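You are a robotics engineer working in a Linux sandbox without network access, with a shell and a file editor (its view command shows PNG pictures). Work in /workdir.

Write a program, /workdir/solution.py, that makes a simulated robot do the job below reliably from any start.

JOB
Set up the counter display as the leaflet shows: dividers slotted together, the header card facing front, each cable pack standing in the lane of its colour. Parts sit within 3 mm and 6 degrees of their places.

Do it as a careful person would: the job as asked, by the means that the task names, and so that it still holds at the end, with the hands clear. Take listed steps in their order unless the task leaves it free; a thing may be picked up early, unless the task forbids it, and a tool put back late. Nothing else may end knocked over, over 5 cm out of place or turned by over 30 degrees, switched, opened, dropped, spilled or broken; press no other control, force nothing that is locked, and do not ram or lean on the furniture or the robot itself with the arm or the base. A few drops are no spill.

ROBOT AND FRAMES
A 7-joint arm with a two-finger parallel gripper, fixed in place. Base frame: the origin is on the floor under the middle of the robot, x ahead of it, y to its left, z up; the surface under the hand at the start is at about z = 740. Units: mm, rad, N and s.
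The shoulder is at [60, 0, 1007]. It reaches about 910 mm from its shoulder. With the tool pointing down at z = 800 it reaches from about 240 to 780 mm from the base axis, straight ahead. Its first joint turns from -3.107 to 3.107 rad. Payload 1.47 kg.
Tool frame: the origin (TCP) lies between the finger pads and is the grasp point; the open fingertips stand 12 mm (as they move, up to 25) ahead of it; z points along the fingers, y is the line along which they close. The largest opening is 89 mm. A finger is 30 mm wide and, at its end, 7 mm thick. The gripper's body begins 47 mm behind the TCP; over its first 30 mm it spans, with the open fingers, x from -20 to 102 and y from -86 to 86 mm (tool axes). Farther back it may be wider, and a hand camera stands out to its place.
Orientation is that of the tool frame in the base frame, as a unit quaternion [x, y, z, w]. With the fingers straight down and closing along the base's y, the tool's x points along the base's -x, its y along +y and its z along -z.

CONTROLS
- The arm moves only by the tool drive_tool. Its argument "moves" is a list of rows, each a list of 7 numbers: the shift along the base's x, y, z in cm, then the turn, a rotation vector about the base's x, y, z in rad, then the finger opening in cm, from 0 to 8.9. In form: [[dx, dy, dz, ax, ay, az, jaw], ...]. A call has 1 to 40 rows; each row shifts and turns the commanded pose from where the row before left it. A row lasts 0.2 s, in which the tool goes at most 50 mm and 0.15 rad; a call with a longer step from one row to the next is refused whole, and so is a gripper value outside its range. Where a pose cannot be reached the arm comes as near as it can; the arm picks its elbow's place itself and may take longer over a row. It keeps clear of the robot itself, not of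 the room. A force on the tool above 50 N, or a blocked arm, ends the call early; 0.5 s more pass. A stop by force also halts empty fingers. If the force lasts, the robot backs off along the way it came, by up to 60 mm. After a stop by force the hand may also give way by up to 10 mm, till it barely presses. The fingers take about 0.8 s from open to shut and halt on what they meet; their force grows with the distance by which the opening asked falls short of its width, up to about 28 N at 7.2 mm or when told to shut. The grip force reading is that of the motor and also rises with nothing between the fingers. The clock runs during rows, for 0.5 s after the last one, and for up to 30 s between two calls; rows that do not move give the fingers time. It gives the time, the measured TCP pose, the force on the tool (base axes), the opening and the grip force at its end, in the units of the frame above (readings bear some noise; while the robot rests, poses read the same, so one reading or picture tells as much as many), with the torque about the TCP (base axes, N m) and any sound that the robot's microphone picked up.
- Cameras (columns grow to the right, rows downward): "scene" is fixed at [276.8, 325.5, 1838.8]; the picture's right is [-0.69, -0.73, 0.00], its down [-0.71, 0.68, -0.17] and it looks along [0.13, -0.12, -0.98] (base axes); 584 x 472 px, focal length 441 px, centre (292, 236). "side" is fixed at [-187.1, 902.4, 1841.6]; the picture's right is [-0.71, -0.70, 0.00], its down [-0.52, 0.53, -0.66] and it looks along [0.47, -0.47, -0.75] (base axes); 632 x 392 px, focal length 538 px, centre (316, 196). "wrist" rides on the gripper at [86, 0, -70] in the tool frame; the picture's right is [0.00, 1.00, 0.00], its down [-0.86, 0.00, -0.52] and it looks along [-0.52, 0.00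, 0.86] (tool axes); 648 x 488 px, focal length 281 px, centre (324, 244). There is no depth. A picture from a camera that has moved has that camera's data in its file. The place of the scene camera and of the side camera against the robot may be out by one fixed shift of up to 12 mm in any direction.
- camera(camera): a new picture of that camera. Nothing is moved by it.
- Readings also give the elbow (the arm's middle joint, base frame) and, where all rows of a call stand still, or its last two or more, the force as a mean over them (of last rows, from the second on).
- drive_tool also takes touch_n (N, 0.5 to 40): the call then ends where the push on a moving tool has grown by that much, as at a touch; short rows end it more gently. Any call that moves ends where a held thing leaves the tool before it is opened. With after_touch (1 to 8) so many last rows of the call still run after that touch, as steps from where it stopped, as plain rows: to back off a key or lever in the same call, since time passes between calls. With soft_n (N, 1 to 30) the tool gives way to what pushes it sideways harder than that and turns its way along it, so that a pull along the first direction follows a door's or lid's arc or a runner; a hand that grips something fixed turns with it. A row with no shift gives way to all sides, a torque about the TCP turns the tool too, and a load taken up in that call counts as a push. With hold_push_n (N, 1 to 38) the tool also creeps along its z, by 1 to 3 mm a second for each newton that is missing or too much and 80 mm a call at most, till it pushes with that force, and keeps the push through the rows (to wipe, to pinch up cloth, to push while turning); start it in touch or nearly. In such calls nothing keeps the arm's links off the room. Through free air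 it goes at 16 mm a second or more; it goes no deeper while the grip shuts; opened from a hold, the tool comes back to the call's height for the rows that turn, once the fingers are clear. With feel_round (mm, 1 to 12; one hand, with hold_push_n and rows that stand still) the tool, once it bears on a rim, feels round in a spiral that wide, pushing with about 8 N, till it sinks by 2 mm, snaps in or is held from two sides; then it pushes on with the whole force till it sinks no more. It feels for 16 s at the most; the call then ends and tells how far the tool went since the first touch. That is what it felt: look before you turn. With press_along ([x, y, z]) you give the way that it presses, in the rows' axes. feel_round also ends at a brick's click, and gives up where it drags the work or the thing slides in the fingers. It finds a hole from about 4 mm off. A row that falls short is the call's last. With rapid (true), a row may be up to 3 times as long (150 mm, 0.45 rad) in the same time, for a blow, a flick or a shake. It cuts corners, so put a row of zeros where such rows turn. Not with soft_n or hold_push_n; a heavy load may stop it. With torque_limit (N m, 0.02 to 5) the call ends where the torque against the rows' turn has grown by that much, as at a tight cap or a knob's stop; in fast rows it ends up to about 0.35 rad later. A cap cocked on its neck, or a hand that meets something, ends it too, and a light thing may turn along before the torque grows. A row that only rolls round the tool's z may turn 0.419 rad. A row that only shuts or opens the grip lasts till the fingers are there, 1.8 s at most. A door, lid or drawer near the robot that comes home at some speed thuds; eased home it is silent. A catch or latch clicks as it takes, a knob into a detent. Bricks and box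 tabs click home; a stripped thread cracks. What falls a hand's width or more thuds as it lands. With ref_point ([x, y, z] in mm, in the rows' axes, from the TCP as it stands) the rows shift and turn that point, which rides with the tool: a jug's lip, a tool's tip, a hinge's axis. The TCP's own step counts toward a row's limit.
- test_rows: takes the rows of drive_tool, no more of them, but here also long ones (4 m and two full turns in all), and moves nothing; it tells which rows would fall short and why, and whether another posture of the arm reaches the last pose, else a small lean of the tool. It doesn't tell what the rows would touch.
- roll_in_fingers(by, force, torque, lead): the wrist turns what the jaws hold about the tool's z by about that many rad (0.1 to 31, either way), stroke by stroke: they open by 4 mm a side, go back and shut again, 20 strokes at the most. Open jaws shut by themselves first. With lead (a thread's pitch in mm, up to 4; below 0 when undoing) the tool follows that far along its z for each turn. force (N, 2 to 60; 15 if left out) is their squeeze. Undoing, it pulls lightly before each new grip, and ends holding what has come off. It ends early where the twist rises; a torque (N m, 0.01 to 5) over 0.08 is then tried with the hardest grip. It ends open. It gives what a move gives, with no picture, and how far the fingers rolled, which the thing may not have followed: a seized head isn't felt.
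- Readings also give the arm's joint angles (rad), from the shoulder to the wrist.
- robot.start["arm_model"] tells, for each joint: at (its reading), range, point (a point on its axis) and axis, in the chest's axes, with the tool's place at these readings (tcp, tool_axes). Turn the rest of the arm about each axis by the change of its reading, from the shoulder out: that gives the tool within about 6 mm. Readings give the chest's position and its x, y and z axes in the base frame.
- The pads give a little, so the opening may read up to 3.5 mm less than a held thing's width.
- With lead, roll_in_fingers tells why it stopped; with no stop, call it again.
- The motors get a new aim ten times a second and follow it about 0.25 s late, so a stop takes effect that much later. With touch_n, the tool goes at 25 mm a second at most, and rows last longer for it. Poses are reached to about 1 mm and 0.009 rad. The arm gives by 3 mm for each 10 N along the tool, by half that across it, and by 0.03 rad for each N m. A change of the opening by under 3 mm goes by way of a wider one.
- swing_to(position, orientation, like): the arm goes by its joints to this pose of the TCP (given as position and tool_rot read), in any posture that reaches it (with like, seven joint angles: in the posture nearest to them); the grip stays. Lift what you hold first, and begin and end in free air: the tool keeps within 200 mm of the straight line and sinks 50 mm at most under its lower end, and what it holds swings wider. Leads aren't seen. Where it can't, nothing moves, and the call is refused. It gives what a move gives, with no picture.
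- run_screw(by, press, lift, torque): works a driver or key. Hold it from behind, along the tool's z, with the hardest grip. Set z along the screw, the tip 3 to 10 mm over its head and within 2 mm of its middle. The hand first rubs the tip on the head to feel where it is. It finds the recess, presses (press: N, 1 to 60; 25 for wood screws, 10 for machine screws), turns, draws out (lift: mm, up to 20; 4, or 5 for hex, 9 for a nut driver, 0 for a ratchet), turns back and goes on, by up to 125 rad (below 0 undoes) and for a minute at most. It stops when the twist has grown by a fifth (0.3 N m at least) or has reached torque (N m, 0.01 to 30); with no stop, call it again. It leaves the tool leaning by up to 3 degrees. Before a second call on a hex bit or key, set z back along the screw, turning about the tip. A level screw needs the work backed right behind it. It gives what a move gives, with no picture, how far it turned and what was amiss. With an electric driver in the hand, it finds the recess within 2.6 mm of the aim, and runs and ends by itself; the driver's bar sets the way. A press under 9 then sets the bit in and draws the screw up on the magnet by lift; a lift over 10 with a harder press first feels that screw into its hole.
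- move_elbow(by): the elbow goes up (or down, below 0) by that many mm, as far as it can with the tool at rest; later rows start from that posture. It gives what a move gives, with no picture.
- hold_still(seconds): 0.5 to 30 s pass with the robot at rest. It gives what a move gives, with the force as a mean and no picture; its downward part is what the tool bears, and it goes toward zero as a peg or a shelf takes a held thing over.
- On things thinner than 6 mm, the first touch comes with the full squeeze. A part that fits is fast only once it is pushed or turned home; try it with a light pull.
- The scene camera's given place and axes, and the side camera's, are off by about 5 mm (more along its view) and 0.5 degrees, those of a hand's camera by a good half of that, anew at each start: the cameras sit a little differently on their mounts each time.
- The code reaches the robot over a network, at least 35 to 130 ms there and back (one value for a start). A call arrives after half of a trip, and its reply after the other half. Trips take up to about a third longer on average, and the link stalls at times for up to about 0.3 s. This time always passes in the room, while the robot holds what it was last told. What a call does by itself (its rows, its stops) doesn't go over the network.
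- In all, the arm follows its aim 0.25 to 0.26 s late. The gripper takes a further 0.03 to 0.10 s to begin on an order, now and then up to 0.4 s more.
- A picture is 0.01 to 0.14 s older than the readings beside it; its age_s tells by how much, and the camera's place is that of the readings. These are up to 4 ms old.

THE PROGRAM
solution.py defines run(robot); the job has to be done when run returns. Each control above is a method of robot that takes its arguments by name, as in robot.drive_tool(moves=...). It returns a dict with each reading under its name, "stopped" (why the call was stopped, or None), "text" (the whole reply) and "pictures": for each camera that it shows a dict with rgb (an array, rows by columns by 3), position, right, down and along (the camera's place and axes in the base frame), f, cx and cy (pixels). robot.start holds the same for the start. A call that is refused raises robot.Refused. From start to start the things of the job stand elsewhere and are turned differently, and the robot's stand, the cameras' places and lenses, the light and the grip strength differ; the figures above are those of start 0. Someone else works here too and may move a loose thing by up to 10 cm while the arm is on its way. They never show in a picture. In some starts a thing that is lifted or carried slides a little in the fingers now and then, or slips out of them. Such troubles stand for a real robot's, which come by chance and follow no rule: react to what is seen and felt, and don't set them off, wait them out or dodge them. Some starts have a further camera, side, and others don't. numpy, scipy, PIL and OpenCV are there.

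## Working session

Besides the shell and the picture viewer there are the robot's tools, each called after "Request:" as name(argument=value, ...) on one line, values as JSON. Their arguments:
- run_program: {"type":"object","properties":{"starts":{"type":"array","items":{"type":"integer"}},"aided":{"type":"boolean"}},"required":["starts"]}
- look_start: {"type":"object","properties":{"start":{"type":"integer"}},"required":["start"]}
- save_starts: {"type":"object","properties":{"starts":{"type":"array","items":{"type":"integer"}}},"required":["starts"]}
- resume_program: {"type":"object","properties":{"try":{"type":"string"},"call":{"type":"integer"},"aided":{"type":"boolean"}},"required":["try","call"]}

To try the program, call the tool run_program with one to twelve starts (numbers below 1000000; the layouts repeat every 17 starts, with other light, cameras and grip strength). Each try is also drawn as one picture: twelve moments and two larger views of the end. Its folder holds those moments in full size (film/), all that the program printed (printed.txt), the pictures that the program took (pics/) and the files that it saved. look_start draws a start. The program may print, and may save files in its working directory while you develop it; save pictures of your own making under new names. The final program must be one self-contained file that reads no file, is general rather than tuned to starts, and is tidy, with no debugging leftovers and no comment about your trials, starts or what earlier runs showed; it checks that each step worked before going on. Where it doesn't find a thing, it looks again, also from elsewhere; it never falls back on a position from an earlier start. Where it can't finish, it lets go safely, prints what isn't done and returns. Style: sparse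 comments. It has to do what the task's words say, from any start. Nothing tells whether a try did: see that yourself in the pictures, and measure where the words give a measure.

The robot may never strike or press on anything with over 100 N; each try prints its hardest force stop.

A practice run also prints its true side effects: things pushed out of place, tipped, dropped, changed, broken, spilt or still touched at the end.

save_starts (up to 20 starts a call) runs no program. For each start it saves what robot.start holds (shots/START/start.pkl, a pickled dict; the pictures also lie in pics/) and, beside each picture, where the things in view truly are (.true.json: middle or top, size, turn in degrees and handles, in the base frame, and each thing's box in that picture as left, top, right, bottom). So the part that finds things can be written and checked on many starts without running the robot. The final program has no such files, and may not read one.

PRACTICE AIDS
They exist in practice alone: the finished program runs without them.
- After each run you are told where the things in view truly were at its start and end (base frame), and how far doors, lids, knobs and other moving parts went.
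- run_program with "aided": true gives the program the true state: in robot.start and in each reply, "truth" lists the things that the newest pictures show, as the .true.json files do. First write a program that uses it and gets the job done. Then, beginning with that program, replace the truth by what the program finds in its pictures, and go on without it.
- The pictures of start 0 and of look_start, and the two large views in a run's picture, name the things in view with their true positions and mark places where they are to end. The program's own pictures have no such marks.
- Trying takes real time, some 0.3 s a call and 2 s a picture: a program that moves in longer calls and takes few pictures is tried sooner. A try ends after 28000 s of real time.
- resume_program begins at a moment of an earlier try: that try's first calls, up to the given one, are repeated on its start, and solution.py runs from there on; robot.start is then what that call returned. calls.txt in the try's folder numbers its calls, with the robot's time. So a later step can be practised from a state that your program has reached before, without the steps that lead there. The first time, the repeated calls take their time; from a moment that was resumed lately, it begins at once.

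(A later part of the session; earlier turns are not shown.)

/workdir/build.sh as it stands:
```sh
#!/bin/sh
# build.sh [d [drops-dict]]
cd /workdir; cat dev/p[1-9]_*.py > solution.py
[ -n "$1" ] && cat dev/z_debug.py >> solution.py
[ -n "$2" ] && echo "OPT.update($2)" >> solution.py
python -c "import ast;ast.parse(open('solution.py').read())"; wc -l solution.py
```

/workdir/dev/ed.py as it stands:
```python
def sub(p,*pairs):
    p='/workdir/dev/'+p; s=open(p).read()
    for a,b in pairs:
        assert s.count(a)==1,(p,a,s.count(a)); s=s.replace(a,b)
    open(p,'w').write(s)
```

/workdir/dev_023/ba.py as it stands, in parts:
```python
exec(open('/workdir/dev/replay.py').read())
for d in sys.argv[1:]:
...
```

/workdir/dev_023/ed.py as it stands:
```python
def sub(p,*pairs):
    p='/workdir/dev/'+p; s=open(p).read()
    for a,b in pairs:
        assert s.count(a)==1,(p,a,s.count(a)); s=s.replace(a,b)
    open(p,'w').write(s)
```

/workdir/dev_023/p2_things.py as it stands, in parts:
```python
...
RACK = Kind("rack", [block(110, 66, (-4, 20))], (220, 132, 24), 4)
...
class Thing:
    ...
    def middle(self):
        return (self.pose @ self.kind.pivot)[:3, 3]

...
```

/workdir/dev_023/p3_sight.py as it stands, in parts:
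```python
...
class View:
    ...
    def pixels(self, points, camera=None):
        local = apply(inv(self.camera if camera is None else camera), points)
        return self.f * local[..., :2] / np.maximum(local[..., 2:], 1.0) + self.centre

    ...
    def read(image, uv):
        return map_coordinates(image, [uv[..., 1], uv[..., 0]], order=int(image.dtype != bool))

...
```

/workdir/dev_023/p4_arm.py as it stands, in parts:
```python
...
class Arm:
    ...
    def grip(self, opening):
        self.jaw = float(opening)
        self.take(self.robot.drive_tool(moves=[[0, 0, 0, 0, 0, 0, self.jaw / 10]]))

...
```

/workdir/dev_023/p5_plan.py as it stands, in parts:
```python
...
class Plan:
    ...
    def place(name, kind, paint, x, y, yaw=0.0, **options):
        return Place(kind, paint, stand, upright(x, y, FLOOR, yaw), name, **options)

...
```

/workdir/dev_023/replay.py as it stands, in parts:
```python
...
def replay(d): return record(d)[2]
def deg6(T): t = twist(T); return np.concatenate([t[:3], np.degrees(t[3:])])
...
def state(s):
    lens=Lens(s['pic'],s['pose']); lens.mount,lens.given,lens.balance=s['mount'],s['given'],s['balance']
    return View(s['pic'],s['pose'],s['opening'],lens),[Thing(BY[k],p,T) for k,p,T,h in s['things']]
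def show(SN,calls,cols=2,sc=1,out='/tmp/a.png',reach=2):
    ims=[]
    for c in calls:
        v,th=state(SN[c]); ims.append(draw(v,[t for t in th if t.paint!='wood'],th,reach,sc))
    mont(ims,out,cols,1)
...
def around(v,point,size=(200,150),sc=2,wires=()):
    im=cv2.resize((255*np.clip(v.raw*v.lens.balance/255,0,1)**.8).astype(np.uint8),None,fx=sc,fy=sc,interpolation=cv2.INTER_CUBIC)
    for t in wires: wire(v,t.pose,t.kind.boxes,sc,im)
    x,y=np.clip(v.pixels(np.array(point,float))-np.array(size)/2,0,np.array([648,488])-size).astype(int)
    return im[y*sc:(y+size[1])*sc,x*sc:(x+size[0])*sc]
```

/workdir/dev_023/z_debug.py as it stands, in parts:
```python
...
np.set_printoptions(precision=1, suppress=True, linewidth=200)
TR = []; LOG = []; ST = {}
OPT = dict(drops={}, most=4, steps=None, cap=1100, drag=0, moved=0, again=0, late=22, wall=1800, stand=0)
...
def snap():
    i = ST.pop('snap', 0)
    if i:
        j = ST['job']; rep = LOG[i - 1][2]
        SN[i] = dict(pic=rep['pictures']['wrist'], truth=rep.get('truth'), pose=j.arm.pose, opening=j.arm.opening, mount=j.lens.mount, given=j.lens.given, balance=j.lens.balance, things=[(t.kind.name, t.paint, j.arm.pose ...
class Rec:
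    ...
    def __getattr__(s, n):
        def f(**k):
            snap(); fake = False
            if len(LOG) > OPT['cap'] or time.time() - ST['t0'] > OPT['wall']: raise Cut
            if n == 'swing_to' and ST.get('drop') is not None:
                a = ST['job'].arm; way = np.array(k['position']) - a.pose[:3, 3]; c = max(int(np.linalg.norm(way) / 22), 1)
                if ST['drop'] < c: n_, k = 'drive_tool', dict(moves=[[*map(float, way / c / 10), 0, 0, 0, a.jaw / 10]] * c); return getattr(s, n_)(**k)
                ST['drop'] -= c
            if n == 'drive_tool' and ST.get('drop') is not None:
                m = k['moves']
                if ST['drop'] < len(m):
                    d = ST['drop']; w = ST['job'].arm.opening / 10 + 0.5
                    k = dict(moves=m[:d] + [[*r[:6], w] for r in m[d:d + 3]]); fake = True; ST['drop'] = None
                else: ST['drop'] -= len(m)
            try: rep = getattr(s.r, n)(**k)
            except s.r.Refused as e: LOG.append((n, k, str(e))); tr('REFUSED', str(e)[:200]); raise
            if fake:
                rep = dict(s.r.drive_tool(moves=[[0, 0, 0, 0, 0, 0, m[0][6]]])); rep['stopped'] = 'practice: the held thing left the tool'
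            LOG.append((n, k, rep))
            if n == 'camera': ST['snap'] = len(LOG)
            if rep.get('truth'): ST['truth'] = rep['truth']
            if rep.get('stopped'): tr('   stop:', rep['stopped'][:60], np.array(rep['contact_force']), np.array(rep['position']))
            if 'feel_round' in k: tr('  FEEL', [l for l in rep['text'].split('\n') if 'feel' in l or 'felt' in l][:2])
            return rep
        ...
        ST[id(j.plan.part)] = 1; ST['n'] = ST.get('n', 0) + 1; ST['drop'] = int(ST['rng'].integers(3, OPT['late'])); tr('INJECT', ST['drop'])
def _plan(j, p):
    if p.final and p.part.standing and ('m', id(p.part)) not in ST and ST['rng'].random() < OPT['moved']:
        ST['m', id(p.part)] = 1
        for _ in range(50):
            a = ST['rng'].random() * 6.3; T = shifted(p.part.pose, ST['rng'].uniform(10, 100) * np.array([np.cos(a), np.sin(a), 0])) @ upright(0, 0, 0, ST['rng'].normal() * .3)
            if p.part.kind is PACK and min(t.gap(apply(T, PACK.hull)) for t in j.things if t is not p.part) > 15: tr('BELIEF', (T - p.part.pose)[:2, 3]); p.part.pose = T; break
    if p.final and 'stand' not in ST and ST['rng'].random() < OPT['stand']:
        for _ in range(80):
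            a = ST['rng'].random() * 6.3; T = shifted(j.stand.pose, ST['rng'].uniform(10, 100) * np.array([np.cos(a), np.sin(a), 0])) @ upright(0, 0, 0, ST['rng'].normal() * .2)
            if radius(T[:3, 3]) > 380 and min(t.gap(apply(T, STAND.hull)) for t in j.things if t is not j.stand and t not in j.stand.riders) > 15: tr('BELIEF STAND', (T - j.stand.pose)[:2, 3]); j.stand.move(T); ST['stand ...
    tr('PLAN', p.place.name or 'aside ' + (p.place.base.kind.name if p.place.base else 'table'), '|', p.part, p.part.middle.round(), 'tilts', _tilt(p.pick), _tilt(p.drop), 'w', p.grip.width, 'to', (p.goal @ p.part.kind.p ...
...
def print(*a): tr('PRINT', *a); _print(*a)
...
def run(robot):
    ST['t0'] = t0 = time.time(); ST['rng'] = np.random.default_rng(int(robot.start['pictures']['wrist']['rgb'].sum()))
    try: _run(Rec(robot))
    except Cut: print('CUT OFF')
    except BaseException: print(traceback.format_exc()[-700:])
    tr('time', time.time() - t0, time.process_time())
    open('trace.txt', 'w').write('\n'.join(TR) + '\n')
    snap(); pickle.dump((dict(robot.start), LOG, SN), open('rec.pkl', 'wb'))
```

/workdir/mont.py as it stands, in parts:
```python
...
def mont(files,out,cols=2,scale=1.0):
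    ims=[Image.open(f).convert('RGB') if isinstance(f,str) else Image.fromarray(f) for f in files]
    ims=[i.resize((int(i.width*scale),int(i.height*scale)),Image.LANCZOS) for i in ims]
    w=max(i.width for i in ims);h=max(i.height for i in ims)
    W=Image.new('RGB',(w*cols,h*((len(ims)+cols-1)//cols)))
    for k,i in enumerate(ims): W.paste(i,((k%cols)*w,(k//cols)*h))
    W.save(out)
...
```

```bash
cd /workdir && python - <<'EOF'
exec(open('dev/ed.py').read())
sub('z_debug.py',
("            LOG.append((n, k, rep))\n            if n == 'camera'", "            LOG.append((n, k, rep)); j = ST['job']\n            MINI.append(dict(i=len(LOG), n=n, k=k, r={a: b for a, b in rep.items() if a not in ('pictures', 'text')}, aim=j.arm.aim, hold=j.hold if j.plan else None, stand=j.stand and j.stand.pose, plan=ST.get('cur') and (ST['cur'].place.name, ST['cur'].goal, ST['cur'].part.pose, ST['cur'].grip.tool, ST.get('var'))))\n            if n == 'camera'"),
("TR = []; LOG = []; ST = {}", "TR = []; LOG = []; ST = {}; MINI = []"),
("def _plan(j, p):\n", "def _plan(j, p):\n    ST['cur'] = p; ST['var'] = ST['rng'].integers(0, 12, 4)\n"),
("    snap(); pickle.dump(", "    pickle.dump(MINI, open('mini.pkl', 'wb'))\n    snap(); pickle.dump("))
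EOF
./build.sh d "steps=[2,3,4],cap=700,wall=1500"
```

```text
1773 solution.py
```

Request:
run_program(starts=[164,165,166,167,168,169,175,176], aided=true)

```text
start 164: the program ran to its end; ended at 804 s after 437 calls; force stops 0; side effects: none; picture: runs/024_start164/film.png
truly, at the start (base frame, mm): display stand middle [542.0, 288.0, 769.0], turned -118.0 degrees; long divider middle [610.0, 580.0, 770.0], turned -90.0 degrees; short divider middle [560.0, 640.0, 770.0], turned -90.0 degrees; short divider middle [560.0, 520.0, 770.0], turned -90.0 degrees; short divider middle [660.0, 580.0, 770.0], turned -90.0 degrees; header card middle [679.0, 0.0, 831.0], turned -90.0 degrees; red cable pack middle [554.0, 36.0, 791.0], turned -101.0 degrees; red cable pack middle [483.0, -54.0, 791.0], turned -83.0 degrees; yellow cable pack middle [472.0, 103.0, 791.0], turned -77.0 degrees; yellow cable pack middle [554.0, -108.0, 791.0], turned -96.0 degrees; blue cable pack middle [456.0, -122.0, 791.0], turned -73.0 degrees; blue cable pack middle [558.0, 99.0, 791.0], turned 6.0 degrees; orange cable pack middle [620.0, 39.0, 791.0], turned -85.0 degrees; orange cable pack middle [497.0, 21.0, 791.0], turned -76.0 degrees
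truly, at the end (base frame, mm): display stand middle [542.0, 287.0, 769.0], turned -118.0 degrees; long divider middle [610.0, 580.0, 770.0], turned -90.0 degrees; short divider middle [560.0, 640.0, 770.0], turned -90.0 degrees; short divider middle [560.0, 520.0, 770.0], turned -90.0 degrees; short divider middle [660.0, 580.0, 770.0], turned -90.0 degrees; header card middle [580.0, 267.0, 831.0], turned -118.0 degrees; red cable pack middle [560.0, 379.0, 795.0], turned 62.0 degrees; red cable pack middle [601.0, 357.0, 795.0], turned -118.0 degrees; yellow cable pack middle [534.0, 326.0, 795.0], turned 62.0 degrees; yellow cable pack middle [572.0, 305.0, 795.0], turned 62.0 degrees; blue cable pack middle [506.0, 272.0, 795.0], turned -117.0 degrees; blue cable pack middle [544.0, 252.0, 795.0], turned -118.0 degrees; orange cable pack middle [515.0, 200.0, 795.0], turned 61.0 degrees; orange cable pack middle [478.0, 220.0, 795.0], turned 62.0 degrees; leaflet middle [923.0, 373.0, 873.0], turned -90.0 degrees
Trying again: the part slipped out.
Trying again: the part slipped out.
The display is set up.

start 165: the program ran to its end; ended at 737 s after 410 calls; force stops 0; side effects: none; picture: runs/024_start165/film.png
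truly, at the start (base frame, mm): display stand middle [219.0, 534.0, 769.0], turned -143.0 degrees; long divider middle [127.0, 735.0, 770.0], turned -45.0 degrees; short divider middle [50.0, 742.0, 770.0], turned -45.0 degrees; short divider middle [134.0, 658.0, 770.0], turned -45.0 degrees; short divider middle [163.0, 771.0, 770.0], turned -45.0 degrees; header card middle [586.0, 374.0, 831.0], turned -45.0 degrees; red cable pack middle [330.0, 272.0, 791.0], turned -24.0 degrees; red cable pack middle [432.0, 275.0, 791.0], turned -40.0 degrees; yellow cable pack middle [353.0, 424.0, 791.0], turned -23.0 degrees; yellow cable pack middle [546.0, 118.0, 791.0], turned -47.0 degrees; blue cable pack middle [455.0, 119.0, 791.0], turned -31.0 degrees; blue cable pack middle [417.0, 357.0, 791.0], turned -28.0 degrees; orange cable pack middle [539.0, 254.0, 791.0], turned -18.0 degrees; orange cable pack middle [365.0, 194.0, 791.0], turned -50.0 degrees
truly, at the end (base frame, mm): display stand middle [221.0, 534.0, 769.0], turned -143.0 degrees; long divider middle [127.0, 735.0, 770.0], turned -45.0 degrees; short divider middle [50.0, 742.0, 770.0], turned -45.0 degrees; short divider middle [134.0, 658.0, 770.0], turned -45.0 degrees; short divider middle [163.0, 771.0, 770.0], turned -45.0 degrees; header card middle [248.0, 497.0, 831.0], turned -143.0 degrees; red cable pack middle [304.0, 575.0, 795.0], turned -141.0 degrees; red cable pack middle [276.0, 609.0, 795.0], turned 37.0 degrees; yellow cable pack middle [229.0, 571.0, 795.0], turned -141.0 degrees; yellow cable pack middle [255.0, 539.0, 795.0], turned -142.0 degrees; blue cable pack middle [208.0, 502.0, 795.0], turned -144.0 degrees; blue cable pack middle [182.0, 537.0, 795.0],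 turned -142.0 degrees; orange cable pack middle [160.0, 465.0, 795.0], turned -144.0 degrees; orange cable pack middle [133.0, 500.0, 795.0], turned -143.0 degrees; leaflet middle [425.0, 791.0, 873.0], turned -32.0 degrees
Trying again: the part slipped out.
The display is set up.

start 166: the program ran to its end; ended at 514 s after 294 calls; force stops 0; side effects: none; picture: runs/024_start166/film.png
truly, at the start (base frame, mm): display stand middle [432.0, 202.0, 769.0], turned 68.0 degrees; long divider middle [510.0, 480.0, 770.0], turned -90.0 degrees; short divider middle [460.0, 540.0, 770.0], turned -90.0 degrees; short divider middle [460.0, 420.0, 770.0], turned -90.0 degrees; short divider middle [560.0, 480.0, 770.0], turned -90.0 degrees; header card middle [579.0, -100.0, 831.0], turned -90.0 degrees; red cable pack middle [433.0, -97.0, 791.0], turned -110.0 degrees; red cable pack middle [344.0, -124.0, 791.0], turned -97.0 degrees; yellow cable pack middle [385.0, 1.0, 791.0], turned -89.0 degrees; yellow cable pack middle [504.0, -265.0, 791.0], turned -59.0 degrees; blue cable pack middle [327.0, -224.0, 791.0], turned -50.0 degrees; blue cable pack middle [445.0, 10.0, 791.0], turned 21.0 degrees; orange cable pack middle [518.0, -126.0, 791.0], turned -95.0 degrees; orange cable pack middle [290.0, -53.0, 791.0], turned -75.0 degrees
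truly, at the end (base frame, mm): display stand middle [432.0, 203.0, 769.0], turned 68.0 degrees; long divider middle [510.0, 480.0, 770.0], turned -90.0 degrees; short divider middle [460.0, 540.0, 770.0], turned -90.0 degrees; short divider middle [460.0, 420.0, 770.0], turned -90.0 degrees; short divider middle [560.0, 480.0, 770.0], turned -90.0 degrees; header card middle [390.0, 220.0, 831.0], turned 68.0 degrees; red cable pack middle [382.0, 125.0, 795.0], turned -111.0 degrees; red cable pack middle [423.0, 109.0, 795.0], turned -112.0 degrees; yellow cable pack middle [445.0, 165.0, 795.0], turned -111.0 degrees; yellow cable pack middle [404.0, 183.0, 795.0], turned 68.0 degrees; blue cable pack middle [426.0, 238.0, 795.0], turned 69.0 degrees; blue cable pack middle [467.0, 222.0, 795.0], turned -112.0 degrees; orange cable pack middle [449.0, 292.0, 795.0], turned -111.0 degrees; orange cable pack middle [489.0, 278.0, 795.0], turned -112.0 degrees; leaflet middle [790.0, 353.0, 873.0], turned -100.0 degrees
The display is set up.

start 167: the program ran to its end; ended at 563 s after 291 calls; force stops 0; side effects: none; picture: runs/024_start167/film.png
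truly, at the start (base frame, mm): display stand middle [485.0, 250.0, 769.0], turned -86.0 degrees; long divider middle [510.0, 530.0, 770.0], turned -90.0 degrees; short divider middle [460.0, 590.0, 770.0], turned -90.0 degrees; short divider middle [460.0, 470.0, 770.0], turned -90.0 degrees; short divider middle [560.0, 530.0, 770.0], turned -90.0 degrees; header card middle [579.0, -50.0, 831.0], turned -90.0 degrees; red cable pack middle [527.0, 15.0, 791.0], turned -101.0 degrees; red cable pack middle [380.0, -75.0, 791.0], turned -75.0 degrees; yellow cable pack middle [335.0, 42.0, 791.0], turned -121.0 degrees; yellow cable pack middle [404.0, -187.0, 791.0], turned -58.0 degrees; blue cable pack middle [293.0, -158.0, 791.0], turned -56.0 degrees; blue cable pack middle [443.0, 67.0, 791.0], turned -161.0 degrees; orange cable pack middle [451.0, -95.0, 791.0], turned -93.0 degrees; orange cable pack middle [316.0, -30.0, 791.0], turned -87.0 degrees
truly, at the end (base frame, mm): display stand middle [485.0, 249.0, 769.0], turned -87.0 degrees; long divider middle [510.0, 530.0, 770.0], turned -90.0 degrees; short divider middle [460.0, 590.0, 770.0], turned -90.0 degrees; short divider middle [460.0, 470.0, 770.0], turned -90.0 degrees; short divider middle [560.0, 530.0, 770.0], turned -90.0 degrees; header card middle [529.0, 252.0, 831.0], turned -86.0 degrees; red cable pack middle [453.0, 338.0, 795.0], turned 91.0 degrees; red cable pack middle [499.0, 340.0, 795.0], turned 94.0 degrees; yellow cable pack middle [458.0, 278.0, 795.0], turned 94.0 degrees; yellow cable pack middle [502.0, 281.0, 795.0], turned -86.0 degrees; blue cable pack middle [462.0, 218.0, 795.0], turned 93.0 degrees; blue cable pack middle [505.0, 220.0, 795.0], turned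 -86.0 degrees; orange cable pack middle [464.0, 158.0, 795.0], turned 93.0 degrees; orange cable pack middle [508.0, 160.0, 795.0], turned 93.0 degrees; leaflet middle [779.0, 442.0, 873.0], turned -96.0 degrees
The display is set up.

start 168: the program ran to its end; ended at 967 s after 548 calls; force stops 0; side effects: none; picture: runs/024_start168/film.png
truly, at the start (base frame, mm): display stand middle [275.0, 475.0, 769.0], turned -75.0 degrees; long divider middle [127.0, 735.0, 770.0], turned -45.0 degrees; short divider middle [49.0, 742.0, 770.0], turned -45.0 degrees; short divider middle [134.0, 658.0, 770.0], turned -45.0 degrees; short divider middle [163.0, 771.0, 770.0], turned -45.0 degrees; header card middle [586.0, 374.0, 831.0], turned -45.0 degrees; red cable pack middle [467.0, 267.0, 791.0], turned -36.0 degrees; red cable pack middle [430.0, 159.0, 791.0], turned -36.0 degrees; yellow cable pack middle [371.0, 299.0, 791.0], turned -39.0 degrees; yellow cable pack middle [554.0, 242.0, 791.0], turned -102.0 degrees; blue cable pack middle [533.0, 85.0, 791.0], turned -62.0 degrees; blue cable pack middle [400.0, 354.0, 791.0], turned -44.0 degrees; orange cable pack middle [507.0, 358.0, 791.0], turned 140.0 degrees; orange cable pack middle [359.0, 190.0, 791.0], turned -49.0 degrees; leaflet middle [432.0, 793.0, 873.0], turned -52.0 degrees
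truly, at the end (base frame, mm): display stand middle [311.0, 478.0, 769.0], turned -81.0 degrees; long divider middle [127.0, 735.0, 770.0], turned -45.0 degrees; short divider middle [49.0, 742.0, 770.0], turned -45.0 degrees; short divider middle [134.0, 658.0, 770.0], turned -45.0 degrees; short divider middle [163.0, 771.0, 770.0], turned -45.0 degrees; header card middle [356.0, 485.0, 831.0], turned -81.0 degrees; red cable pack middle [271.0, 563.0, 795.0], turned -80.0 degrees; red cable pack middle [315.0, 571.0, 795.0], turned -81.0 degrees; yellow cable pack middle [281.0, 504.0, 795.0], turned -81.0 degrees; yellow cable pack middle [324.0, 510.0, 795.0], turned -80.0 degrees; blue cable pack middle [335.0, 452.0, 795.0], turned -81.0 degrees; blue cable pack middle [290.0, 445.0, 795.0], turned 99.0 degrees; orange cable pack middle [301.0, 385.0, 795.0], turned -81.0 degrees; orange cable pack middle [344.0, 392.0, 795.0], turned -81.0 degrees; leaflet middle [432.0, 793.0, 873.0], turned -52.0 degrees
Trying again: the part slipped out.
Trying again: the part slipped out.
The display is set up.

start 169: the program ran to its end; ended at 114 s after 74 calls; force stops 0; side effects: none; picture: runs/024_start169/film.png
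truly, at the start (base frame, mm): display stand middle [321.0, 513.0, 769.0], turned -56.0 degrees; long divider middle [127.0, 735.0, 770.0], turned -45.0 degrees; short divider middle [49.0, 742.0, 770.0], turned -45.0 degrees; short divider middle [134.0, 658.0, 770.0], turned -45.0 degrees; short divider middle [163.0, 771.0, 770.0], turned -45.0 degrees; header card middle [586.0, 374.0, 831.0], turned -45.0 degrees; red cable pack middle [541.0, 316.0, 791.0], turned -43.0 degrees; red cable pack middle [406.0, 254.0, 791.0], turned 162.0 degrees; yellow cable pack middle [279.0, 288.0, 791.0], turned -58.0 degrees; yellow cable pack middle [573.0, 176.0, 791.0], turned -49.0 degrees; blue cable pack middle [520.0, 108.0, 791.0], turned -34.0 degrees; blue cable pack middle [425.0, 359.0, 791.0], turned -158.0 degrees; orange cable pack middle [608.0, 264.0, 791.0], turned 89.0 degrees; orange cable pack middle [334.0, 212.0, 791.0], turned -51.0 degrees; leaflet middle [378.0, 735.0, 873.0], turned -46.0 degrees
truly, at the end (base frame, mm): display stand middle [321.0, 513.0, 769.0], turned -56.0 degrees; long divider middle [127.0, 735.0, 770.0], turned -45.0 degrees; short divider middle [49.0, 742.0, 770.0], turned -45.0 degrees; short divider middle [134.0, 658.0, 770.0], turned -45.0 degrees; short divider middle [163.0, 771.0, 770.0], turned -45.0 degrees; header card middle [586.0, 374.0, 831.0], turned -45.0 degrees; red cable pack middle [541.0, 316.0, 791.0], turned -43.0 degrees; red cable pack middle [406.0, 254.0, 791.0], turned 162.0 degrees; yellow cable pack middle [279.0, 288.0, 791.0], turned -58.0 degrees; yellow cable pack middle [573.0, 176.0, 791.0], turned -49.0 degrees; blue cable pack middle [520.0, 108.0, 791.0], turned -34.0 degrees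; blue cable pack middle [425.0, 359.0, 791.0], turned -158.0 degrees; orange cable pack middle [608.0, 264.0, 791.0], turned 89.0 degrees; orange cable pack middle [334.0, 212.0, 791.0], turned -51.0 degrees
Stopped: not all parts were found.
Not done: header card; red pack, back row; yellow pack, back row; blue pack, back row; orange pack, back row; red pack, front row; yellow pack, front row; blue pack, front row; orange pack, front row.

start 175: the program ran to its end; ended at 1241 s after 701 calls; force stops 0; side effects: show blue1 is still touched; picture: runs/024_start175/film.png
truly, at the start (base frame, mm): display stand middle [343.0, 486.0, 769.0], turned 58.0 degrees; long divider middle [127.0, 735.0, 770.0], turned -45.0 degrees; short divider middle [50.0, 742.0, 770.0], turned -45.0 degrees; short divider middle [134.0, 658.0, 770.0], turned -45.0 degrees; short divider middle [163.0, 771.0, 770.0], turned -45.0 degrees; header card middle [586.0, 374.0, 831.0], turned -45.0 degrees; red cable pack middle [471.0, 298.0, 791.0], turned -25.0 degrees; red cable pack middle [389.0, 196.0, 791.0], turned -29.0 degrees; yellow cable pack middle [370.0, 310.0, 791.0], turned -71.0 degrees; yellow cable pack middle [611.0, 204.0, 791.0], turned -61.0 degrees; blue cable pack middle [548.0, 142.0, 791.0], turned 153.0 degrees; blue cable pack middle [431.0, 401.0, 791.0], turned -66.0 degrees; orange cable pack middle [561.0, 286.0, 791.0], turned -19.0 degrees; orange cable pack middle [262.0, 281.0, 791.0], turned -46.0 degrees
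truly, at the end (base frame, mm): display stand middle [319.0, 469.0, 769.0], turned 56.0 degrees; long divider middle [127.0, 735.0, 770.0], turned -45.0 degrees; short divider middle [50.0, 742.0, 770.0], turned -45.0 degrees; short divider middle [134.0, 658.0, 770.0], turned -45.0 degrees; short divider middle [163.0, 771.0, 770.0], turned -45.0 degrees; header card middle [282.0, 493.0, 831.0], turned 56.0 degrees; red cable pack middle [290.0, 381.0, 795.0], turned 56.0 degrees; red cable pack middle [253.0, 404.0, 795.0], turned 56.0 degrees; yellow cable pack middle [326.0, 458.0, 795.0], turned 63.0 degrees; yellow cable pack middle [288.0, 453.0, 795.0], turned -118.0 degrees; blue cable pack middle [319.0, 505.0, 795.0], turned -128.0 degrees; blue cable pack middle [466.0, 290.0, 823.0], turned -84.0 degrees; orange cable pack middle [355.0, 555.0, 795.0], turned 56.0 degrees; orange cable pack middle [392.0, 528.0, 795.0], turned 58.0 degrees
Trying again: the part slipped out.
Trying again: the hand met something near the yellow cable pack.
Trying again: the part slipped out.
Trying again: the stand is not where it was.
Trying again: the blue cable pack does not go in.
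CUT OFF

start 176: the program ran to its end; ended at 584 s after 315 calls; force stops 0; side effects: none; picture: runs/024_start176/film.png
truly, at the start (base frame, mm): display stand middle [314.0, 501.0, 769.0], turned -27.0 degrees; long divider middle [163.0, 771.0, 770.0], turned -45.0 degrees; short divider middle [85.0, 778.0, 770.0], turned -45.0 degrees; short divider middle [170.0, 693.0, 770.0], turned -45.0 degrees; short divider middle [198.0, 806.0, 770.0], turned -45.0 degrees; header card middle [622.0, 409.0, 831.0], turned -45.0 degrees; red cable pack middle [431.0, 346.0, 791.0], turned -55.0 degrees; red cable pack middle [510.0, 278.0, 791.0], turned -29.0 degrees; yellow cable pack middle [293.0, 339.0, 791.0], turned -39.0 degrees; yellow cable pack middle [583.0, 239.0, 791.0], turned -38.0 degrees; blue cable pack middle [575.0, 148.0, 791.0], turned -133.0 degrees; blue cable pack middle [525.0, 415.0, 791.0], turned -72.0 degrees; orange cable pack middle [595.0, 308.0, 791.0], turned -40.0 degrees; orange cable pack middle [422.0, 251.0, 791.0], turned -26.0 degrees
truly, at the end (base frame, mm): display stand middle [314.0, 502.0, 769.0], turned -27.0 degrees; long divider middle [163.0, 771.0, 770.0], turned -45.0 degrees; short divider middle [85.0, 778.0, 770.0], turned -45.0 degrees; short divider middle [170.0, 693.0, 770.0], turned -45.0 degrees; short divider middle [198.0, 806.0, 770.0], turned -45.0 degrees; header card middle [334.0, 541.0, 831.0], turned -27.0 degrees; red cable pack middle [223.0, 520.0, 795.0], turned 153.0 degrees; red cable pack middle [243.0, 560.0, 795.0], turned -27.0 degrees; yellow cable pack middle [277.0, 494.0, 795.0], turned 153.0 degrees; yellow cable pack middle [296.0, 531.0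, 795.0], turned -27.0 degrees; blue cable pack middle [349.0, 505.0, 795.0], turned -27.0 degrees; blue cable pack middle [330.0, 467.0, 795.0], turned -27.0 degrees; orange cable pack middle [383.0, 436.0, 795.0], turned -27.0 degrees; orange cable pack middle [404.0, 478.0, 795.0], turned -27.0 degrees
The display is set up.
```

```bash
cd /workdir && cut -c1-200 runs/024_start169/trace.txt; cat > dev/moved.py <<'EOF'
"""moved.py RUN NAME [thr]: calls at which a thing truly moved"""
import pickle,sys,numpy as np
M=pickle.load(open(f'/workdir/runs/{sys.argv[1]}/mini.pkl','rb')); last=None; thr=float(sys.argv[3]) if len(sys.argv)>3 else 2
for m in M:
    q=[q for q in m['r'].get('truth') or [] if q['name']==sys.argv[2]]
    if q:
        c=np.array([*q[0]['centre'],q[0]['yaw']])
        if last is not None and np.abs(c-last[0]).max()>thr: print(last[1],'->',m['i'],m['n'],c-last[0],m['r']['position'],m['r']['contact_force'],m['r']['grip_width'],m['r']['stopped'],m['plan'] and m['plan'][0])
        last=c,m['i']
EOF
python dev/moved.py 024_start168 "display stand"; python dev/moved.py 024_start175 "display stand"
```

```text
16 search stand dark [(0.9, 322, 511), (0.53, 948, 151), (0.5, -83, 165), (0.44, 318, -232)]
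31 calib [ 84.3   2.7 -69.6] [323.9 515.  740. ] labels 0.00
31 calib [ 89.5   2.6 -69. ] [321.  513.2 740. ] labels 0.75
31 calib [ 88.7   1.7 -69.3] [321.  513.2 740.2] labels 0.71
46 search rack wood [(0.38, 114, 724), (0.0, 570, 281)]
46 search long divider white [(0.06, 125, 728), (0.04, 151, 774), (0.0, 84, 694)]
46 search short divider white [(0.35, 134, 658), (0.33, 162, 771), (0.19, 69, 787), (0.16, 50, 742), (0.06, 139, 712), (0.03, 167, 672), (0.02, 75, 703), (0.0, 128, 779), (0.0, 29, 738)]
46 search header card green [(0.4, 586, 374)]
46 search cable pack red [(0.58, 541, 316), (0.58, 406, 254)]
46 search cable pack yellow [(0.64, 280, 288), (0.6, 573, 176), (0.01, 375, 657)]
46 search cable pack blue [(0.65, 519, 108), (0.63, 425, 359), (0.01, 367, 673)]
46 search cable pack orange [(0.71, 335, 212), (0.64, 608, 263)]
60 search long divider white [(0.04, 160, 762), (0.04, 122, 727), (0.0, 84, 693)]
74 search long divider white [(0.03, 123, 728), (0.03, 160, 761), (0.0, 84, 693)]
74 PRINT Stopped: not all parts were found.
74 PRINT Not done: header card; red pack, back row; yellow pack, back row; blue pack, back row; orange pack, back row; red pack, front row; yellow pack, front row; blue pack, front row; orange pack, f
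74 time 146.44 27.88
133 -> 134 drive_tool [ 2. -5.  0. -1.] [319.6, 486.0, 973.3] [0.1, -0.3, 0.5] 2.8 None header card
143 -> 144 drive_tool [34. 10.  0. -5.] [319.5, 487.3, 980.6] [-0.2, -0.6, -0.2] 0.0 stopped in row 4: the held thing left the tool; the commanded pose is now the measured one header card
337 -> 338 drive_tool [-13. -24.   0.  -2.] [303.7, 271.3, 794.1] [0.7, 2.2, 5.9] 0.0 None 
600 -> 601 drive_tool [-5.  3.  0.  0.] [373.0, 469.9, 923.5] [2.5, -0.4, 0.2] 39.3 None blue pack, front row
```

```bash
cd /workdir && cat dev/load.py; cat > /tmp/q.py <<'EOF'
exec(open('/workdir/dev/replay.py').read())
SN=replay('024_start169'); print(sorted(SN))
th=state(SN[max(SN)])[1]; rack=[t for t in th if t.kind is RACK][0]; print(deg6(rack.pose))
ims=[]
for c in sorted(SN):
    s=dict(SN[c]); s['mount']=SN[max(SN)]['mount']; s['balance']=SN[max(SN)]['balance']
    v,_=state(s)
    if v.read(v.free,v.pixels(rack.middle[None]))[0]: ims.append(around(v,rack.middle,(210,170),2,[rack])); print(c,end=' ')
mont(ims[:12],'/tmp/a.png',3,1)
EOF
python /tmp/q.py
```

```text
import pickle,glob,sys,time; sys.path.insert(0,'/workdir')
from mont import mont
for _f in sorted(glob.glob('/workdir/dev/p[1-9]_*.py')): exec(compile(open(_f).read(),_f,'exec'))
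np.set_printoptions(precision=2,suppress=True,linewidth=200)
KINDS={'display stand':(STAND,'dark'),'long divider':(LONG,'white'),'short divider':(SHORT,'white'),'header card':(CARD,'green'),**{c+' cable pack':(PACK,c) for c in COLOURS}}
def true_thing(t):
    k,p=KINDS[t['name']]; return Thing(k,p,upright(*t['centre'][:2],t['foot_top_z'][0],rad(t['yaw'])))
def draw(view,things,others=None,reach=2,sc=1):
    im=cv2.resize((255*np.clip(view.raw*view.lens.balance/255,0,1)**.8).astype(np.uint8),None,fx=sc,fy=sc,interpolation=cv2.INTER_CUBIC)
    for t in things:
        _,uv,_=outline(view,t,t.pose,others or things,reach)
        for q in uv: cv2.circle(im,tuple(((q+.5)*sc-.5).round().astype(int)),0,(255,0,255),-1)
        for q in match(view,t,t.pose,others or things,reach).uv: cv2.circle(im,tuple(((q+.5)*sc-.5).round().astype(int)),0,(0,255,0),-1)
    return im
def boot(log,mode=0):
    if mode:
        P=[frame(l['pic']['position'],Rotation.from_matrix(np.transpose([l['pic'][n] for n in ('right','down','along')])).as_rotvec()) for l in log]
        x=np.linalg.lstsq(np.vstack([np.hstack([l['pose'][:3,:3],np.eye(3)]) for l in log]),np.hstack([p[:3,3]-l['pose'][:3,3] for p,l in zip(P,log)]),rcond=None)[0]
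        M=frame(x[:3],np.mean([turn_of(inv(l['pose'])@p) for p,l in zip(P,log)],0))
        log=[dict(l,pose=between(l['pose'],shifted(p,-x[3:])@inv(M),mode)) for p,l in zip(P,log)]
    lens=Lens(log[0]['pic'],log[0]['pose']); V=[View(l['pic'],l['pose'],l['opening'],lens) for l in log]
    S=[v for v,l in zip(V,log) if l['tag']=='survey']; C=[v for v,l in zip(V,log) if l['tag']=='stand']; lens.set_balance(S)
    R=search(S,STAND,'dark',[],3); st=R[0][1]
    L=[read_labels(C,st.pose@upright(0,0,0,t))[1] for t in (0,np.pi)]; k=int(np.argmax(L)); st.pose=st.pose@upright(0,0,0,k*np.pi)
    st.riders=[Thing(LABEL,c,st.pose@frame((x,-49.75,0))) for x,c in zip(LANES,COLOURS)]
    calibrate(lens,C+S,st); [v.refresh() for v in V]
    return lens,V,S,C,st,R,L,k
[4, 6, 8, 10, 12, 14, 16, 19, 23, 27, 31, 34, 36, 38, 40, 42, 44, 46, 48, 50, 52, 54, 56, 58, 60, 62, 64, 66, 68, 70, 72, 74]
[114.32 723.88 744.     0.     0.   134.98]
14 19 27 31 34 58 60 62 64 
```

View /tmp/a.png

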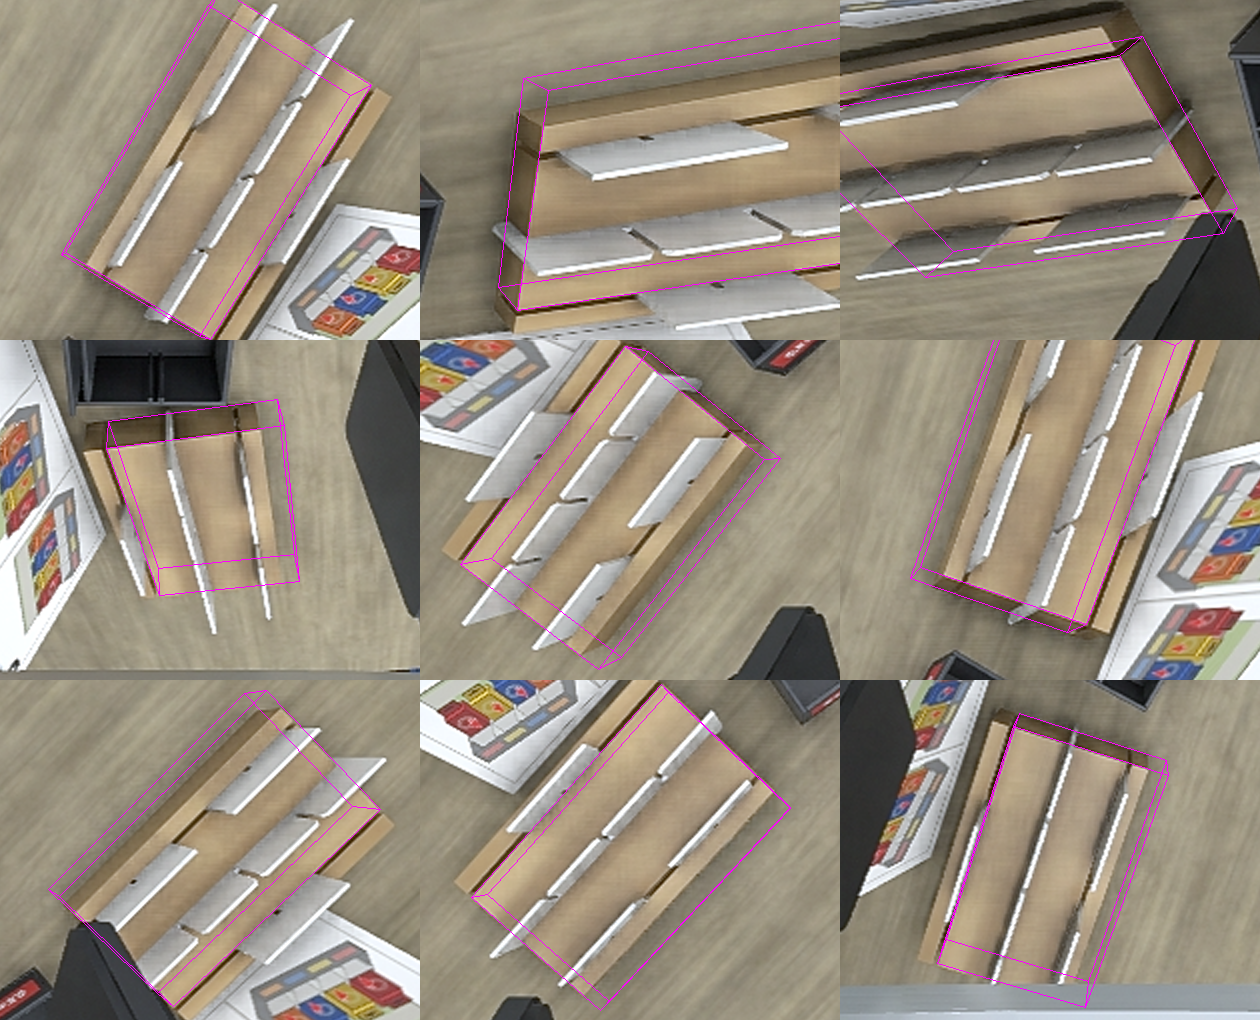

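```bash
cd /workdir && cat dev/surv.py; ls -la /tmp | head -60; ls dev; ls runs/023_start152/pics | head -6; cat runs/023_start152/pics/*4_wrist.json | head -20; head -8 runs/023_start152/calls.txt | cut -c1-250
```

```text
"""surveys() -> (name, views, things(stand+labels), truth list)"""
exec(open('/workdir/dev/replay.py').read())
def survey(d):
    cache=f'/tmp/sv_{d}.pkl'
    if not os.path.exists(cache):
        if d<'009':
            log,T=pickle.load(open(f'/workdir/runs/{d}/log.pkl','rb')); lens,V,S,C,st,*_=boot(log); tr=[l['truth'] for l in log if l['tag']=='survey']
            R=[(l['pic'],l['pose'],l['opening']) for l in log if l['tag']=='survey']; sp=st.pose
        else:
            SN=replay(d); ks=sorted(SN); k1=[k for k in ks if len(SN[k]['things'])>5][0]; v,th=state(SN[k1]); lens=v.lens; sp=th[0].pose
            ks=[k for k in ks if k<=k1]; ks=ks[:7]+ks[-7:]; R=[(SN[k]['pic'],SN[k]['pose'],SN[k]['opening']) for k in ks]; tr=[SN[k]['truth'] for k in ks]
        T={}
        for x in tr:
            for t in x or []: T[t['name'],tuple(t['centre'])]=t
        pickle.dump((R,lens.mount,lens.given,lens.balance,sp,list(T.values())),open(cache,'wb'))
    R,m,g,b,sp,T=pickle.load(open(cache,'rb')); lens=Lens(R[0][0],R[0][1]); lens.mount,lens.given,lens.balance=m,g,b
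    st=Thing(STAND,'dark',sp); st.riders=[Thing(LABEL,c,sp@frame((x,FRONT,0))) for x,c in zip(LANES,COLOURS)]
    return [View(*r,lens) for r in R],[st,*st.riders],T
ALL=[p.split('/')[-1] for p in sorted(glob.glob('/workdir/runs/007_*')+glob.glob('/workdir/runs/01[2-9]_*')) if p[-11:] not in ('013_start23','007_start26','012_start23','012_start28','012_start37','012_start46')]
total 643932
drwxrwxrwt  5 root  root      4096 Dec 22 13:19 .
drwxr-xr-x 22 root  root      4096 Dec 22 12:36 ..
-rw-r--r--  1 agent agent   194944 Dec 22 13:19 .kept.list
-rw-r--r--  1 agent agent      866 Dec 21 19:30 a
-rw-r--r--  1 agent agent  1589759 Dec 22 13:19 a.png
-rw-r--r--  1 agent agent      523 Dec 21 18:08 a.py
-rw-r--r--  1 agent agent    24634 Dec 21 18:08 a.txt
-rw-r--r--  1 agent agent      747 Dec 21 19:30 b
-rw-r--r--  1 agent agent      383 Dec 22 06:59 b0
-rw-r--r--  1 agent agent      321 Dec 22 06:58 b1
-rw-r--r--  1 agent agent      438 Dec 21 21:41 b1.txt
-rw-r--r--  1 agent agent      438 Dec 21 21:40 b2.txt
drwxr-xr-x  4 agent agent     4096 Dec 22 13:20 bash_jobs.1000
drwx--x--x  2 root  root      4096 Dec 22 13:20 bash_tool_4264c1b5-4b9d-4438-a542-5bc1b7933f08
-rw-r--r--  1 agent agent     3749 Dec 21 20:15 boots.pkl
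-rw-r--r--  1 agent agent      380 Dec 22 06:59 c0
-rw-r--r--  1 agent agent      321 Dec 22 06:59 c1
-rw-r--r--  1 agent agent      192 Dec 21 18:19 cal.npy
drwxr-xr-x  2 agent agent     4096 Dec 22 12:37 cards
-rw-r--r--  1 agent agent      694 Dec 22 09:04 e.py
-rw-r--r--  1 agent agent     2073 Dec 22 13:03 e023.txt
-rw-r--r--  1 agent agent  1162460 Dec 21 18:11 l.png
-rw-r--r--  1 agent agent  2925894 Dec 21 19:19 m.png
-rw-r--r--  1 agent agent      290 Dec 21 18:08 m.py
-rw-r--r--  1 agent agent  3520459 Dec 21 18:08 m0.png
-rw-r--r--  1 agent agent  2841322 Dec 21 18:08 m1.png
-rw-r--r--  1 agent agent      527 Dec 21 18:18 o.py
-rw-r--r--  1 agent agent      386 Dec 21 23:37 o0
-rw-r--r--  1 agent agent      203 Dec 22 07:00 o1
-rw-r--r--  1 agent agent      210 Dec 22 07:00 o2
-rw-r--r--  1 agent agent 16896258 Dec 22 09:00 packrows.pkl
-rw-r--r--  1 agent agent      471 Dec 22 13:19 q.py
-rw-r--r--  1 agent agent      858 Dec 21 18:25 r.py
-rw-r--r--  1 agent agent      134 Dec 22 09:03 s.py
-rw-r--r--  1 agent agent   487349 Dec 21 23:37 sc_014_start19.pkl
-rw-r--r--  1 agent agent   487342 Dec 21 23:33 sc_014_start23.pkl
-rw-r--r--  1 agent agent   487460 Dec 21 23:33 sc_014_start33.pkl
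-rw-r--r--  1 agent agent   487338 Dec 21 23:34 sc_014_start37.pkl
-rw-r--r--  1 agent agent   487339 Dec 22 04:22 sc_014_start44.pkl
-rw-r--r--  1 agent agent   487337 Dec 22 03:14 sc_015_start40.pkl
-rw-r--r--  1 agent agent   487351 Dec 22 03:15 sc_015_start52.pkl
-rw-r--r--  1 agent agent   487338 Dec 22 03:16 sc_015_start55.pkl
-rw-r--r--  1 agent agent   487345 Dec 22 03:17 sc_015_start56.pkl
-rw-r--r--  1 agent agent   487352 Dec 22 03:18 sc_015_start58.pkl
-rw-r--r--  1 agent agent   487470 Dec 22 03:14 sc_015_start59.pkl
-rw-r--r--  1 agent agent   487511 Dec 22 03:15 sc_015_start62.pkl
-rw-r--r--  1 agent agent   487339 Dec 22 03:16 sc_015_start63.pkl
-rw-r--r--  1 agent agent   487468 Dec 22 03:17 sc_015_start64.pkl
-rw-r--r--  1 agent agent   487350 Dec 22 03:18 sc_015_start65.pkl
-rw-r--r--  1 agent agent   487353 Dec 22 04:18 sc_016_start68.pkl
-rw-r--r--  1 agent agent   487350 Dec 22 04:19 sc_016_start70.pkl
-rw-r--r--  1 agent agent   487339 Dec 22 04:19 sc_016_start71.pkl
-rw-r--r--  1 agent agent   487347 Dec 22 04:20 sc_016_start75.pkl
-rw-r--r--  1 agent agent   487474 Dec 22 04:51 sc_017_start87.pkl
-rw-r--r--  1 agent agent   487465 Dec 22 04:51 sc_017_start92.pkl
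-rw-r--r--  1 agent agent   487505 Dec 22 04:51 sc_017_start97.pkl
-rw-r--r--  1 agent agent   487350 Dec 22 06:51 sc_018_start102.pkl
-rw-r--r--  1 agent agent   487515 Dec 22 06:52 sc_018_start104.pkl
-rw-r--r--  1 agent agent   487337 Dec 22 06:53 sc_018_start106.pkl
ba.py
ba2.py
calls.py
cards.py
chk.py
col.py
e2.py
e3.py
e4.py
e5.py
e6.py
e7.py
ed.py
endscore.py
gm.py
grip.py
held.py
lib10.py
lib13.py
lib8.py
load.py
meas.py
meas2.py
moved.py
old
orth.py
p1_base.py
p2_things.py
p3_sight.py
p4_arm.py
p5_plan.py
p6_job.py
packs.py
packs2.py
replay.py
score.py
slip.py
surv.py
swings.py
t1.py
t10.py
t11.py
t12.py
t13.py
t14.py
t15.py
t16.py
t17.py
t18.py
t19.py
t2.py
t20.py
t21.py
t3.py
t4.py
t5.py
t6.py
t7.py
t8.py
t9.py
tex.py
tr.sh
xlib.py
z_debug.py
000_scene.json
000_scene.png
000_side.json
000_side.png
000_wrist.json
000_wrist.png
{"position": [368.2, 444.4, 1197.5], "right": [0.6425, 0.7662, -0.0001], "down": [0.7617, -0.6388, 0.1082], "along": [0.0828, -0.0696, -0.9941], "f": 280.7, "cx": 324.0, "cy": 244.0, "age_s": 0.048}{"position": [284.2, 300.8, 1201.7], "right": [-0.4997, -0.8663, 0.0017], "down": [-0.8612, 0.4969, 0.1068], "along": [-0.0934, 0.0519, -0.9943], "f": 280.7, "cx": 324.0, "cy": 244.0, "age_s": 0.036}{"position": [314.9, -275.4, 1201.2], "right": [-0.7639, 0.6453, 0.0014], "down": [0.6418, 0.7596, 0.1059], "along": [0.0673, 0.0818, -0.9944], "f": 280.7, "cx": 324.0, "cy": 244.0, "age_s": 0.033}{"position": [285.7, 555.5, 967.4], "right": [0.8289, 0.5594, -0.0019], "down": [0.5492, -0.8131, 0.1928], "along": [0.1063, -0.1609, -0.9812], "f": 280.7, "cx": 324.0, "cy": 244.0, "age_s": 0.032}{"position": [409.0, 500.6, 958.0], "right": [0.5512, -0.8343, 0.0009], "down": [-0.7771, -0.513, 0.3648], "along": [-0.3039, -0.2018, -0.9311], "f": 280.7, "cx":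 324.0, "cy": 244.0, "age_s": 0.017}{"position": [173.3, 524.9, 1048.8], "right": [0.1011, 0.9949, -0.0013], "down": [0.8521, -0.0859, 0.5162], "along": [0.5134, -0.0533, -0.8565], "f": 280.7, "cx": 324.0, "cy": 244.0, "age_s": 0.033}{"position": [318.2, 596.8, 1068.4], "right": [0.8283, 0.5602, -0.0022], "down": [0.5226, -0.7713, 0.3633], "along": [0.2017, -0.3021, -0.9317], "f": 280.7, "cx": 324.0, "cy": 244.0, "age_s": 0.032}{"position": [173.9, 525.6, 1048.7], "right": [0.1021, 0.9948, -0.0027], "down": [0.8505, -0.0859, 0.5188], "along": [0.5159, -0.0552, -0.8549], "f": 280.7, "cx": 324.0, "cy": 244.0, "age_s": 0.047}{"position": [164.8, 515.6, 1105.9], "right": [-0.564, 0.8258, 0.0024], "down": [0.6158, 0.4186, 0.6674], "along": [0.5501, 0.3779, -0.7447], "f": 280.7, "cx": 324.0, "cy": 244.0, "age_s": 0.019}{"position": [199.2, 468.2, 977.4], "right": [-0.5584, 0.8295, 0.0004], "down": [0.6141, 0.413, 0.6725], "along": [0.5577, 0.3757, -0.7401], "f": 280.7, "cx": 324.0, "cy": 244.0, "age_s": 0.027}1 1.2 s drive_tool
2 3.8 s swing_to
3 6.1 s swing_to
4 6.2 s camera
5 8.3 s swing_to
6 8.3 s camera
7 10.4 s swing_to
8 10.5 s camera
```

```bash
cd /workdir && ls /tmp/sv_* | wc -l; ls /tmp/sv_* | sed 's/.*sv_//; s/.pkl//' | tr '\n' ' '; grep -h "search rack" runs/*/trace.txt | sed 's/.*wood \[(//; s/,.*//' | sort -n | tr '\n' ' '; echo; for f in runs/*/trace.txt; do grep -h "search long" $f | head -1 | sed 's/.*white \[(//; s/,.*//'; done | sort -n | tr '\n' ' '; echo;  for f in runs/0[12][0-9]*/trace.txt; do grep -h "search short" $f | head -1 | python -c "
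import sys,re
for l in sys.stdin:
    v=eval(l.split('white')[1]); print(tuple(x[0] for x in v[2:4]),end=' ')"; done
```

```text
51
007_start17 007_start19 007_start20 007_start22 007_start24 007_start25 007_start27 007_start30 007_start33 012_start34 012_start43 012_start44 012_start49 013_start19 013_start28 013_start33 013_start34 013_start37 013_start44 013_start49 014_start19 014_start23 014_start33 014_start34 014_start37 014_start44 015_start40 015_start52 015_start55 015_start56 015_start58 015_start59 015_start62 015_start63 015_start64 015_start65 016_start68 016_start70 016_start71 016_start75 017_start87 017_start92 017_start97 018_start102 018_start104 018_start106 018_start108 018_start109 018_start110 018_start112 018_start113 0.27 0.28 0.32 0.34 0.34 0.34 0.34 0.34 0.35 0.35 0.36 0.36 0.36 0.37 0.37 0.37 0.37 0.37 0.38 0.38 0.38 0.38 0.38 0.38 0.39 0.39 0.4 0.4 0.4 0.41 0.41 0.41 0.41 0.41 0.41 0.41 0.42 0.42 0.42 0.44 0.44 0.44 0.45 0.45 0.45 0.45 0.45 0.46 0.46 0.46 0.46 0.47 0.47 0.47 0.47 0.48 0.48 0.48 0.48 0.49 0.49 0.49 0.49 0.5 0.5 0.51 0.51 0.51 0.51 0.52 0.52 0.52 
0.06 0.26 0.26 0.26 0.27 0.31 0.31 0.32 0.32 0.32 0.32 0.32 0.33 0.33 0.33 0.33 0.33 0.33 0.33 0.33 0.33 0.33 0.33 0.33 0.33 0.33 0.34 0.34 0.34 0.34 0.34 0.34 0.34 0.34 0.34 0.34 0.34 0.34 0.34 0.34 0.34 0.34 0.34 0.34 0.34 0.34 0.34 0.34 0.34 0.34 0.34 0.34 0.34 0.34 0.34 0.34 0.34 0.34 0.34 0.34 0.34 0.34 0.34 0.34 0.34 0.34 0.34 0.34 0.34 0.35 0.35 0.35 0.35 0.38 0.5 0.51 0.58 0.59 0.71 0.79 0.79 0.8 0.82 0.85 0.85 0.86 0.87 0.87 0.89 0.9 
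(0.41, 0.0) (0.41, 0.0) (0.43, 0.0) (0.22, 0.0) (0.47, 0.0) (0.64, 0.0) (0.75, 0.0) (0.51, 0.0) (0.66, 0.0) (0.69, 0.0) (0.78, 0.0) (0.71, 0.0) (0.63, 0.0) (0.0, 0.0) (0.69, 0.0) (0.7, 0.03) (0.68, 0.07) (0.75, 0.0) (0.34,) (0.32,) (0.28,) (0.34,) (0.32,) (0.32,) (0.27,) (0.32,) (0.32,) (0.23,) (0.32,) (0.32,) (0.32,) (0.32,) (0.34,) (0.34,) (0.28,) (0.31,) (0.24,) (0.33,) (0.31,) (0.33,) (0.31,) (0.34,) (0.33,) (0.3,) (0.35,) (0.32,) (0.31,) (0.32,) (0.33,) (0.3,) (0.33,) (0.3,) (0.34,) (0.33,) (0.31,) (0.31,) (0.32,) (0.34,) (0.33,) (0.33,) (0.3,) (0.34,) (0.33,) (0.33,) (0.34,) (0.31,) (0.32,) (0.23,) (0.32,) (0.3,) (0.35,) (0.33,) (0.34,) (0.27,) (0.32,) (0.32,) (0.32,) (0.33,) (0.33,) (0.32,) (0.28,) (0.27,) (0.33,) (0.31,) (0.27,) (0.3,) (0.34,) (0.19, 0.16) (0.3,) (0.33,) 
```

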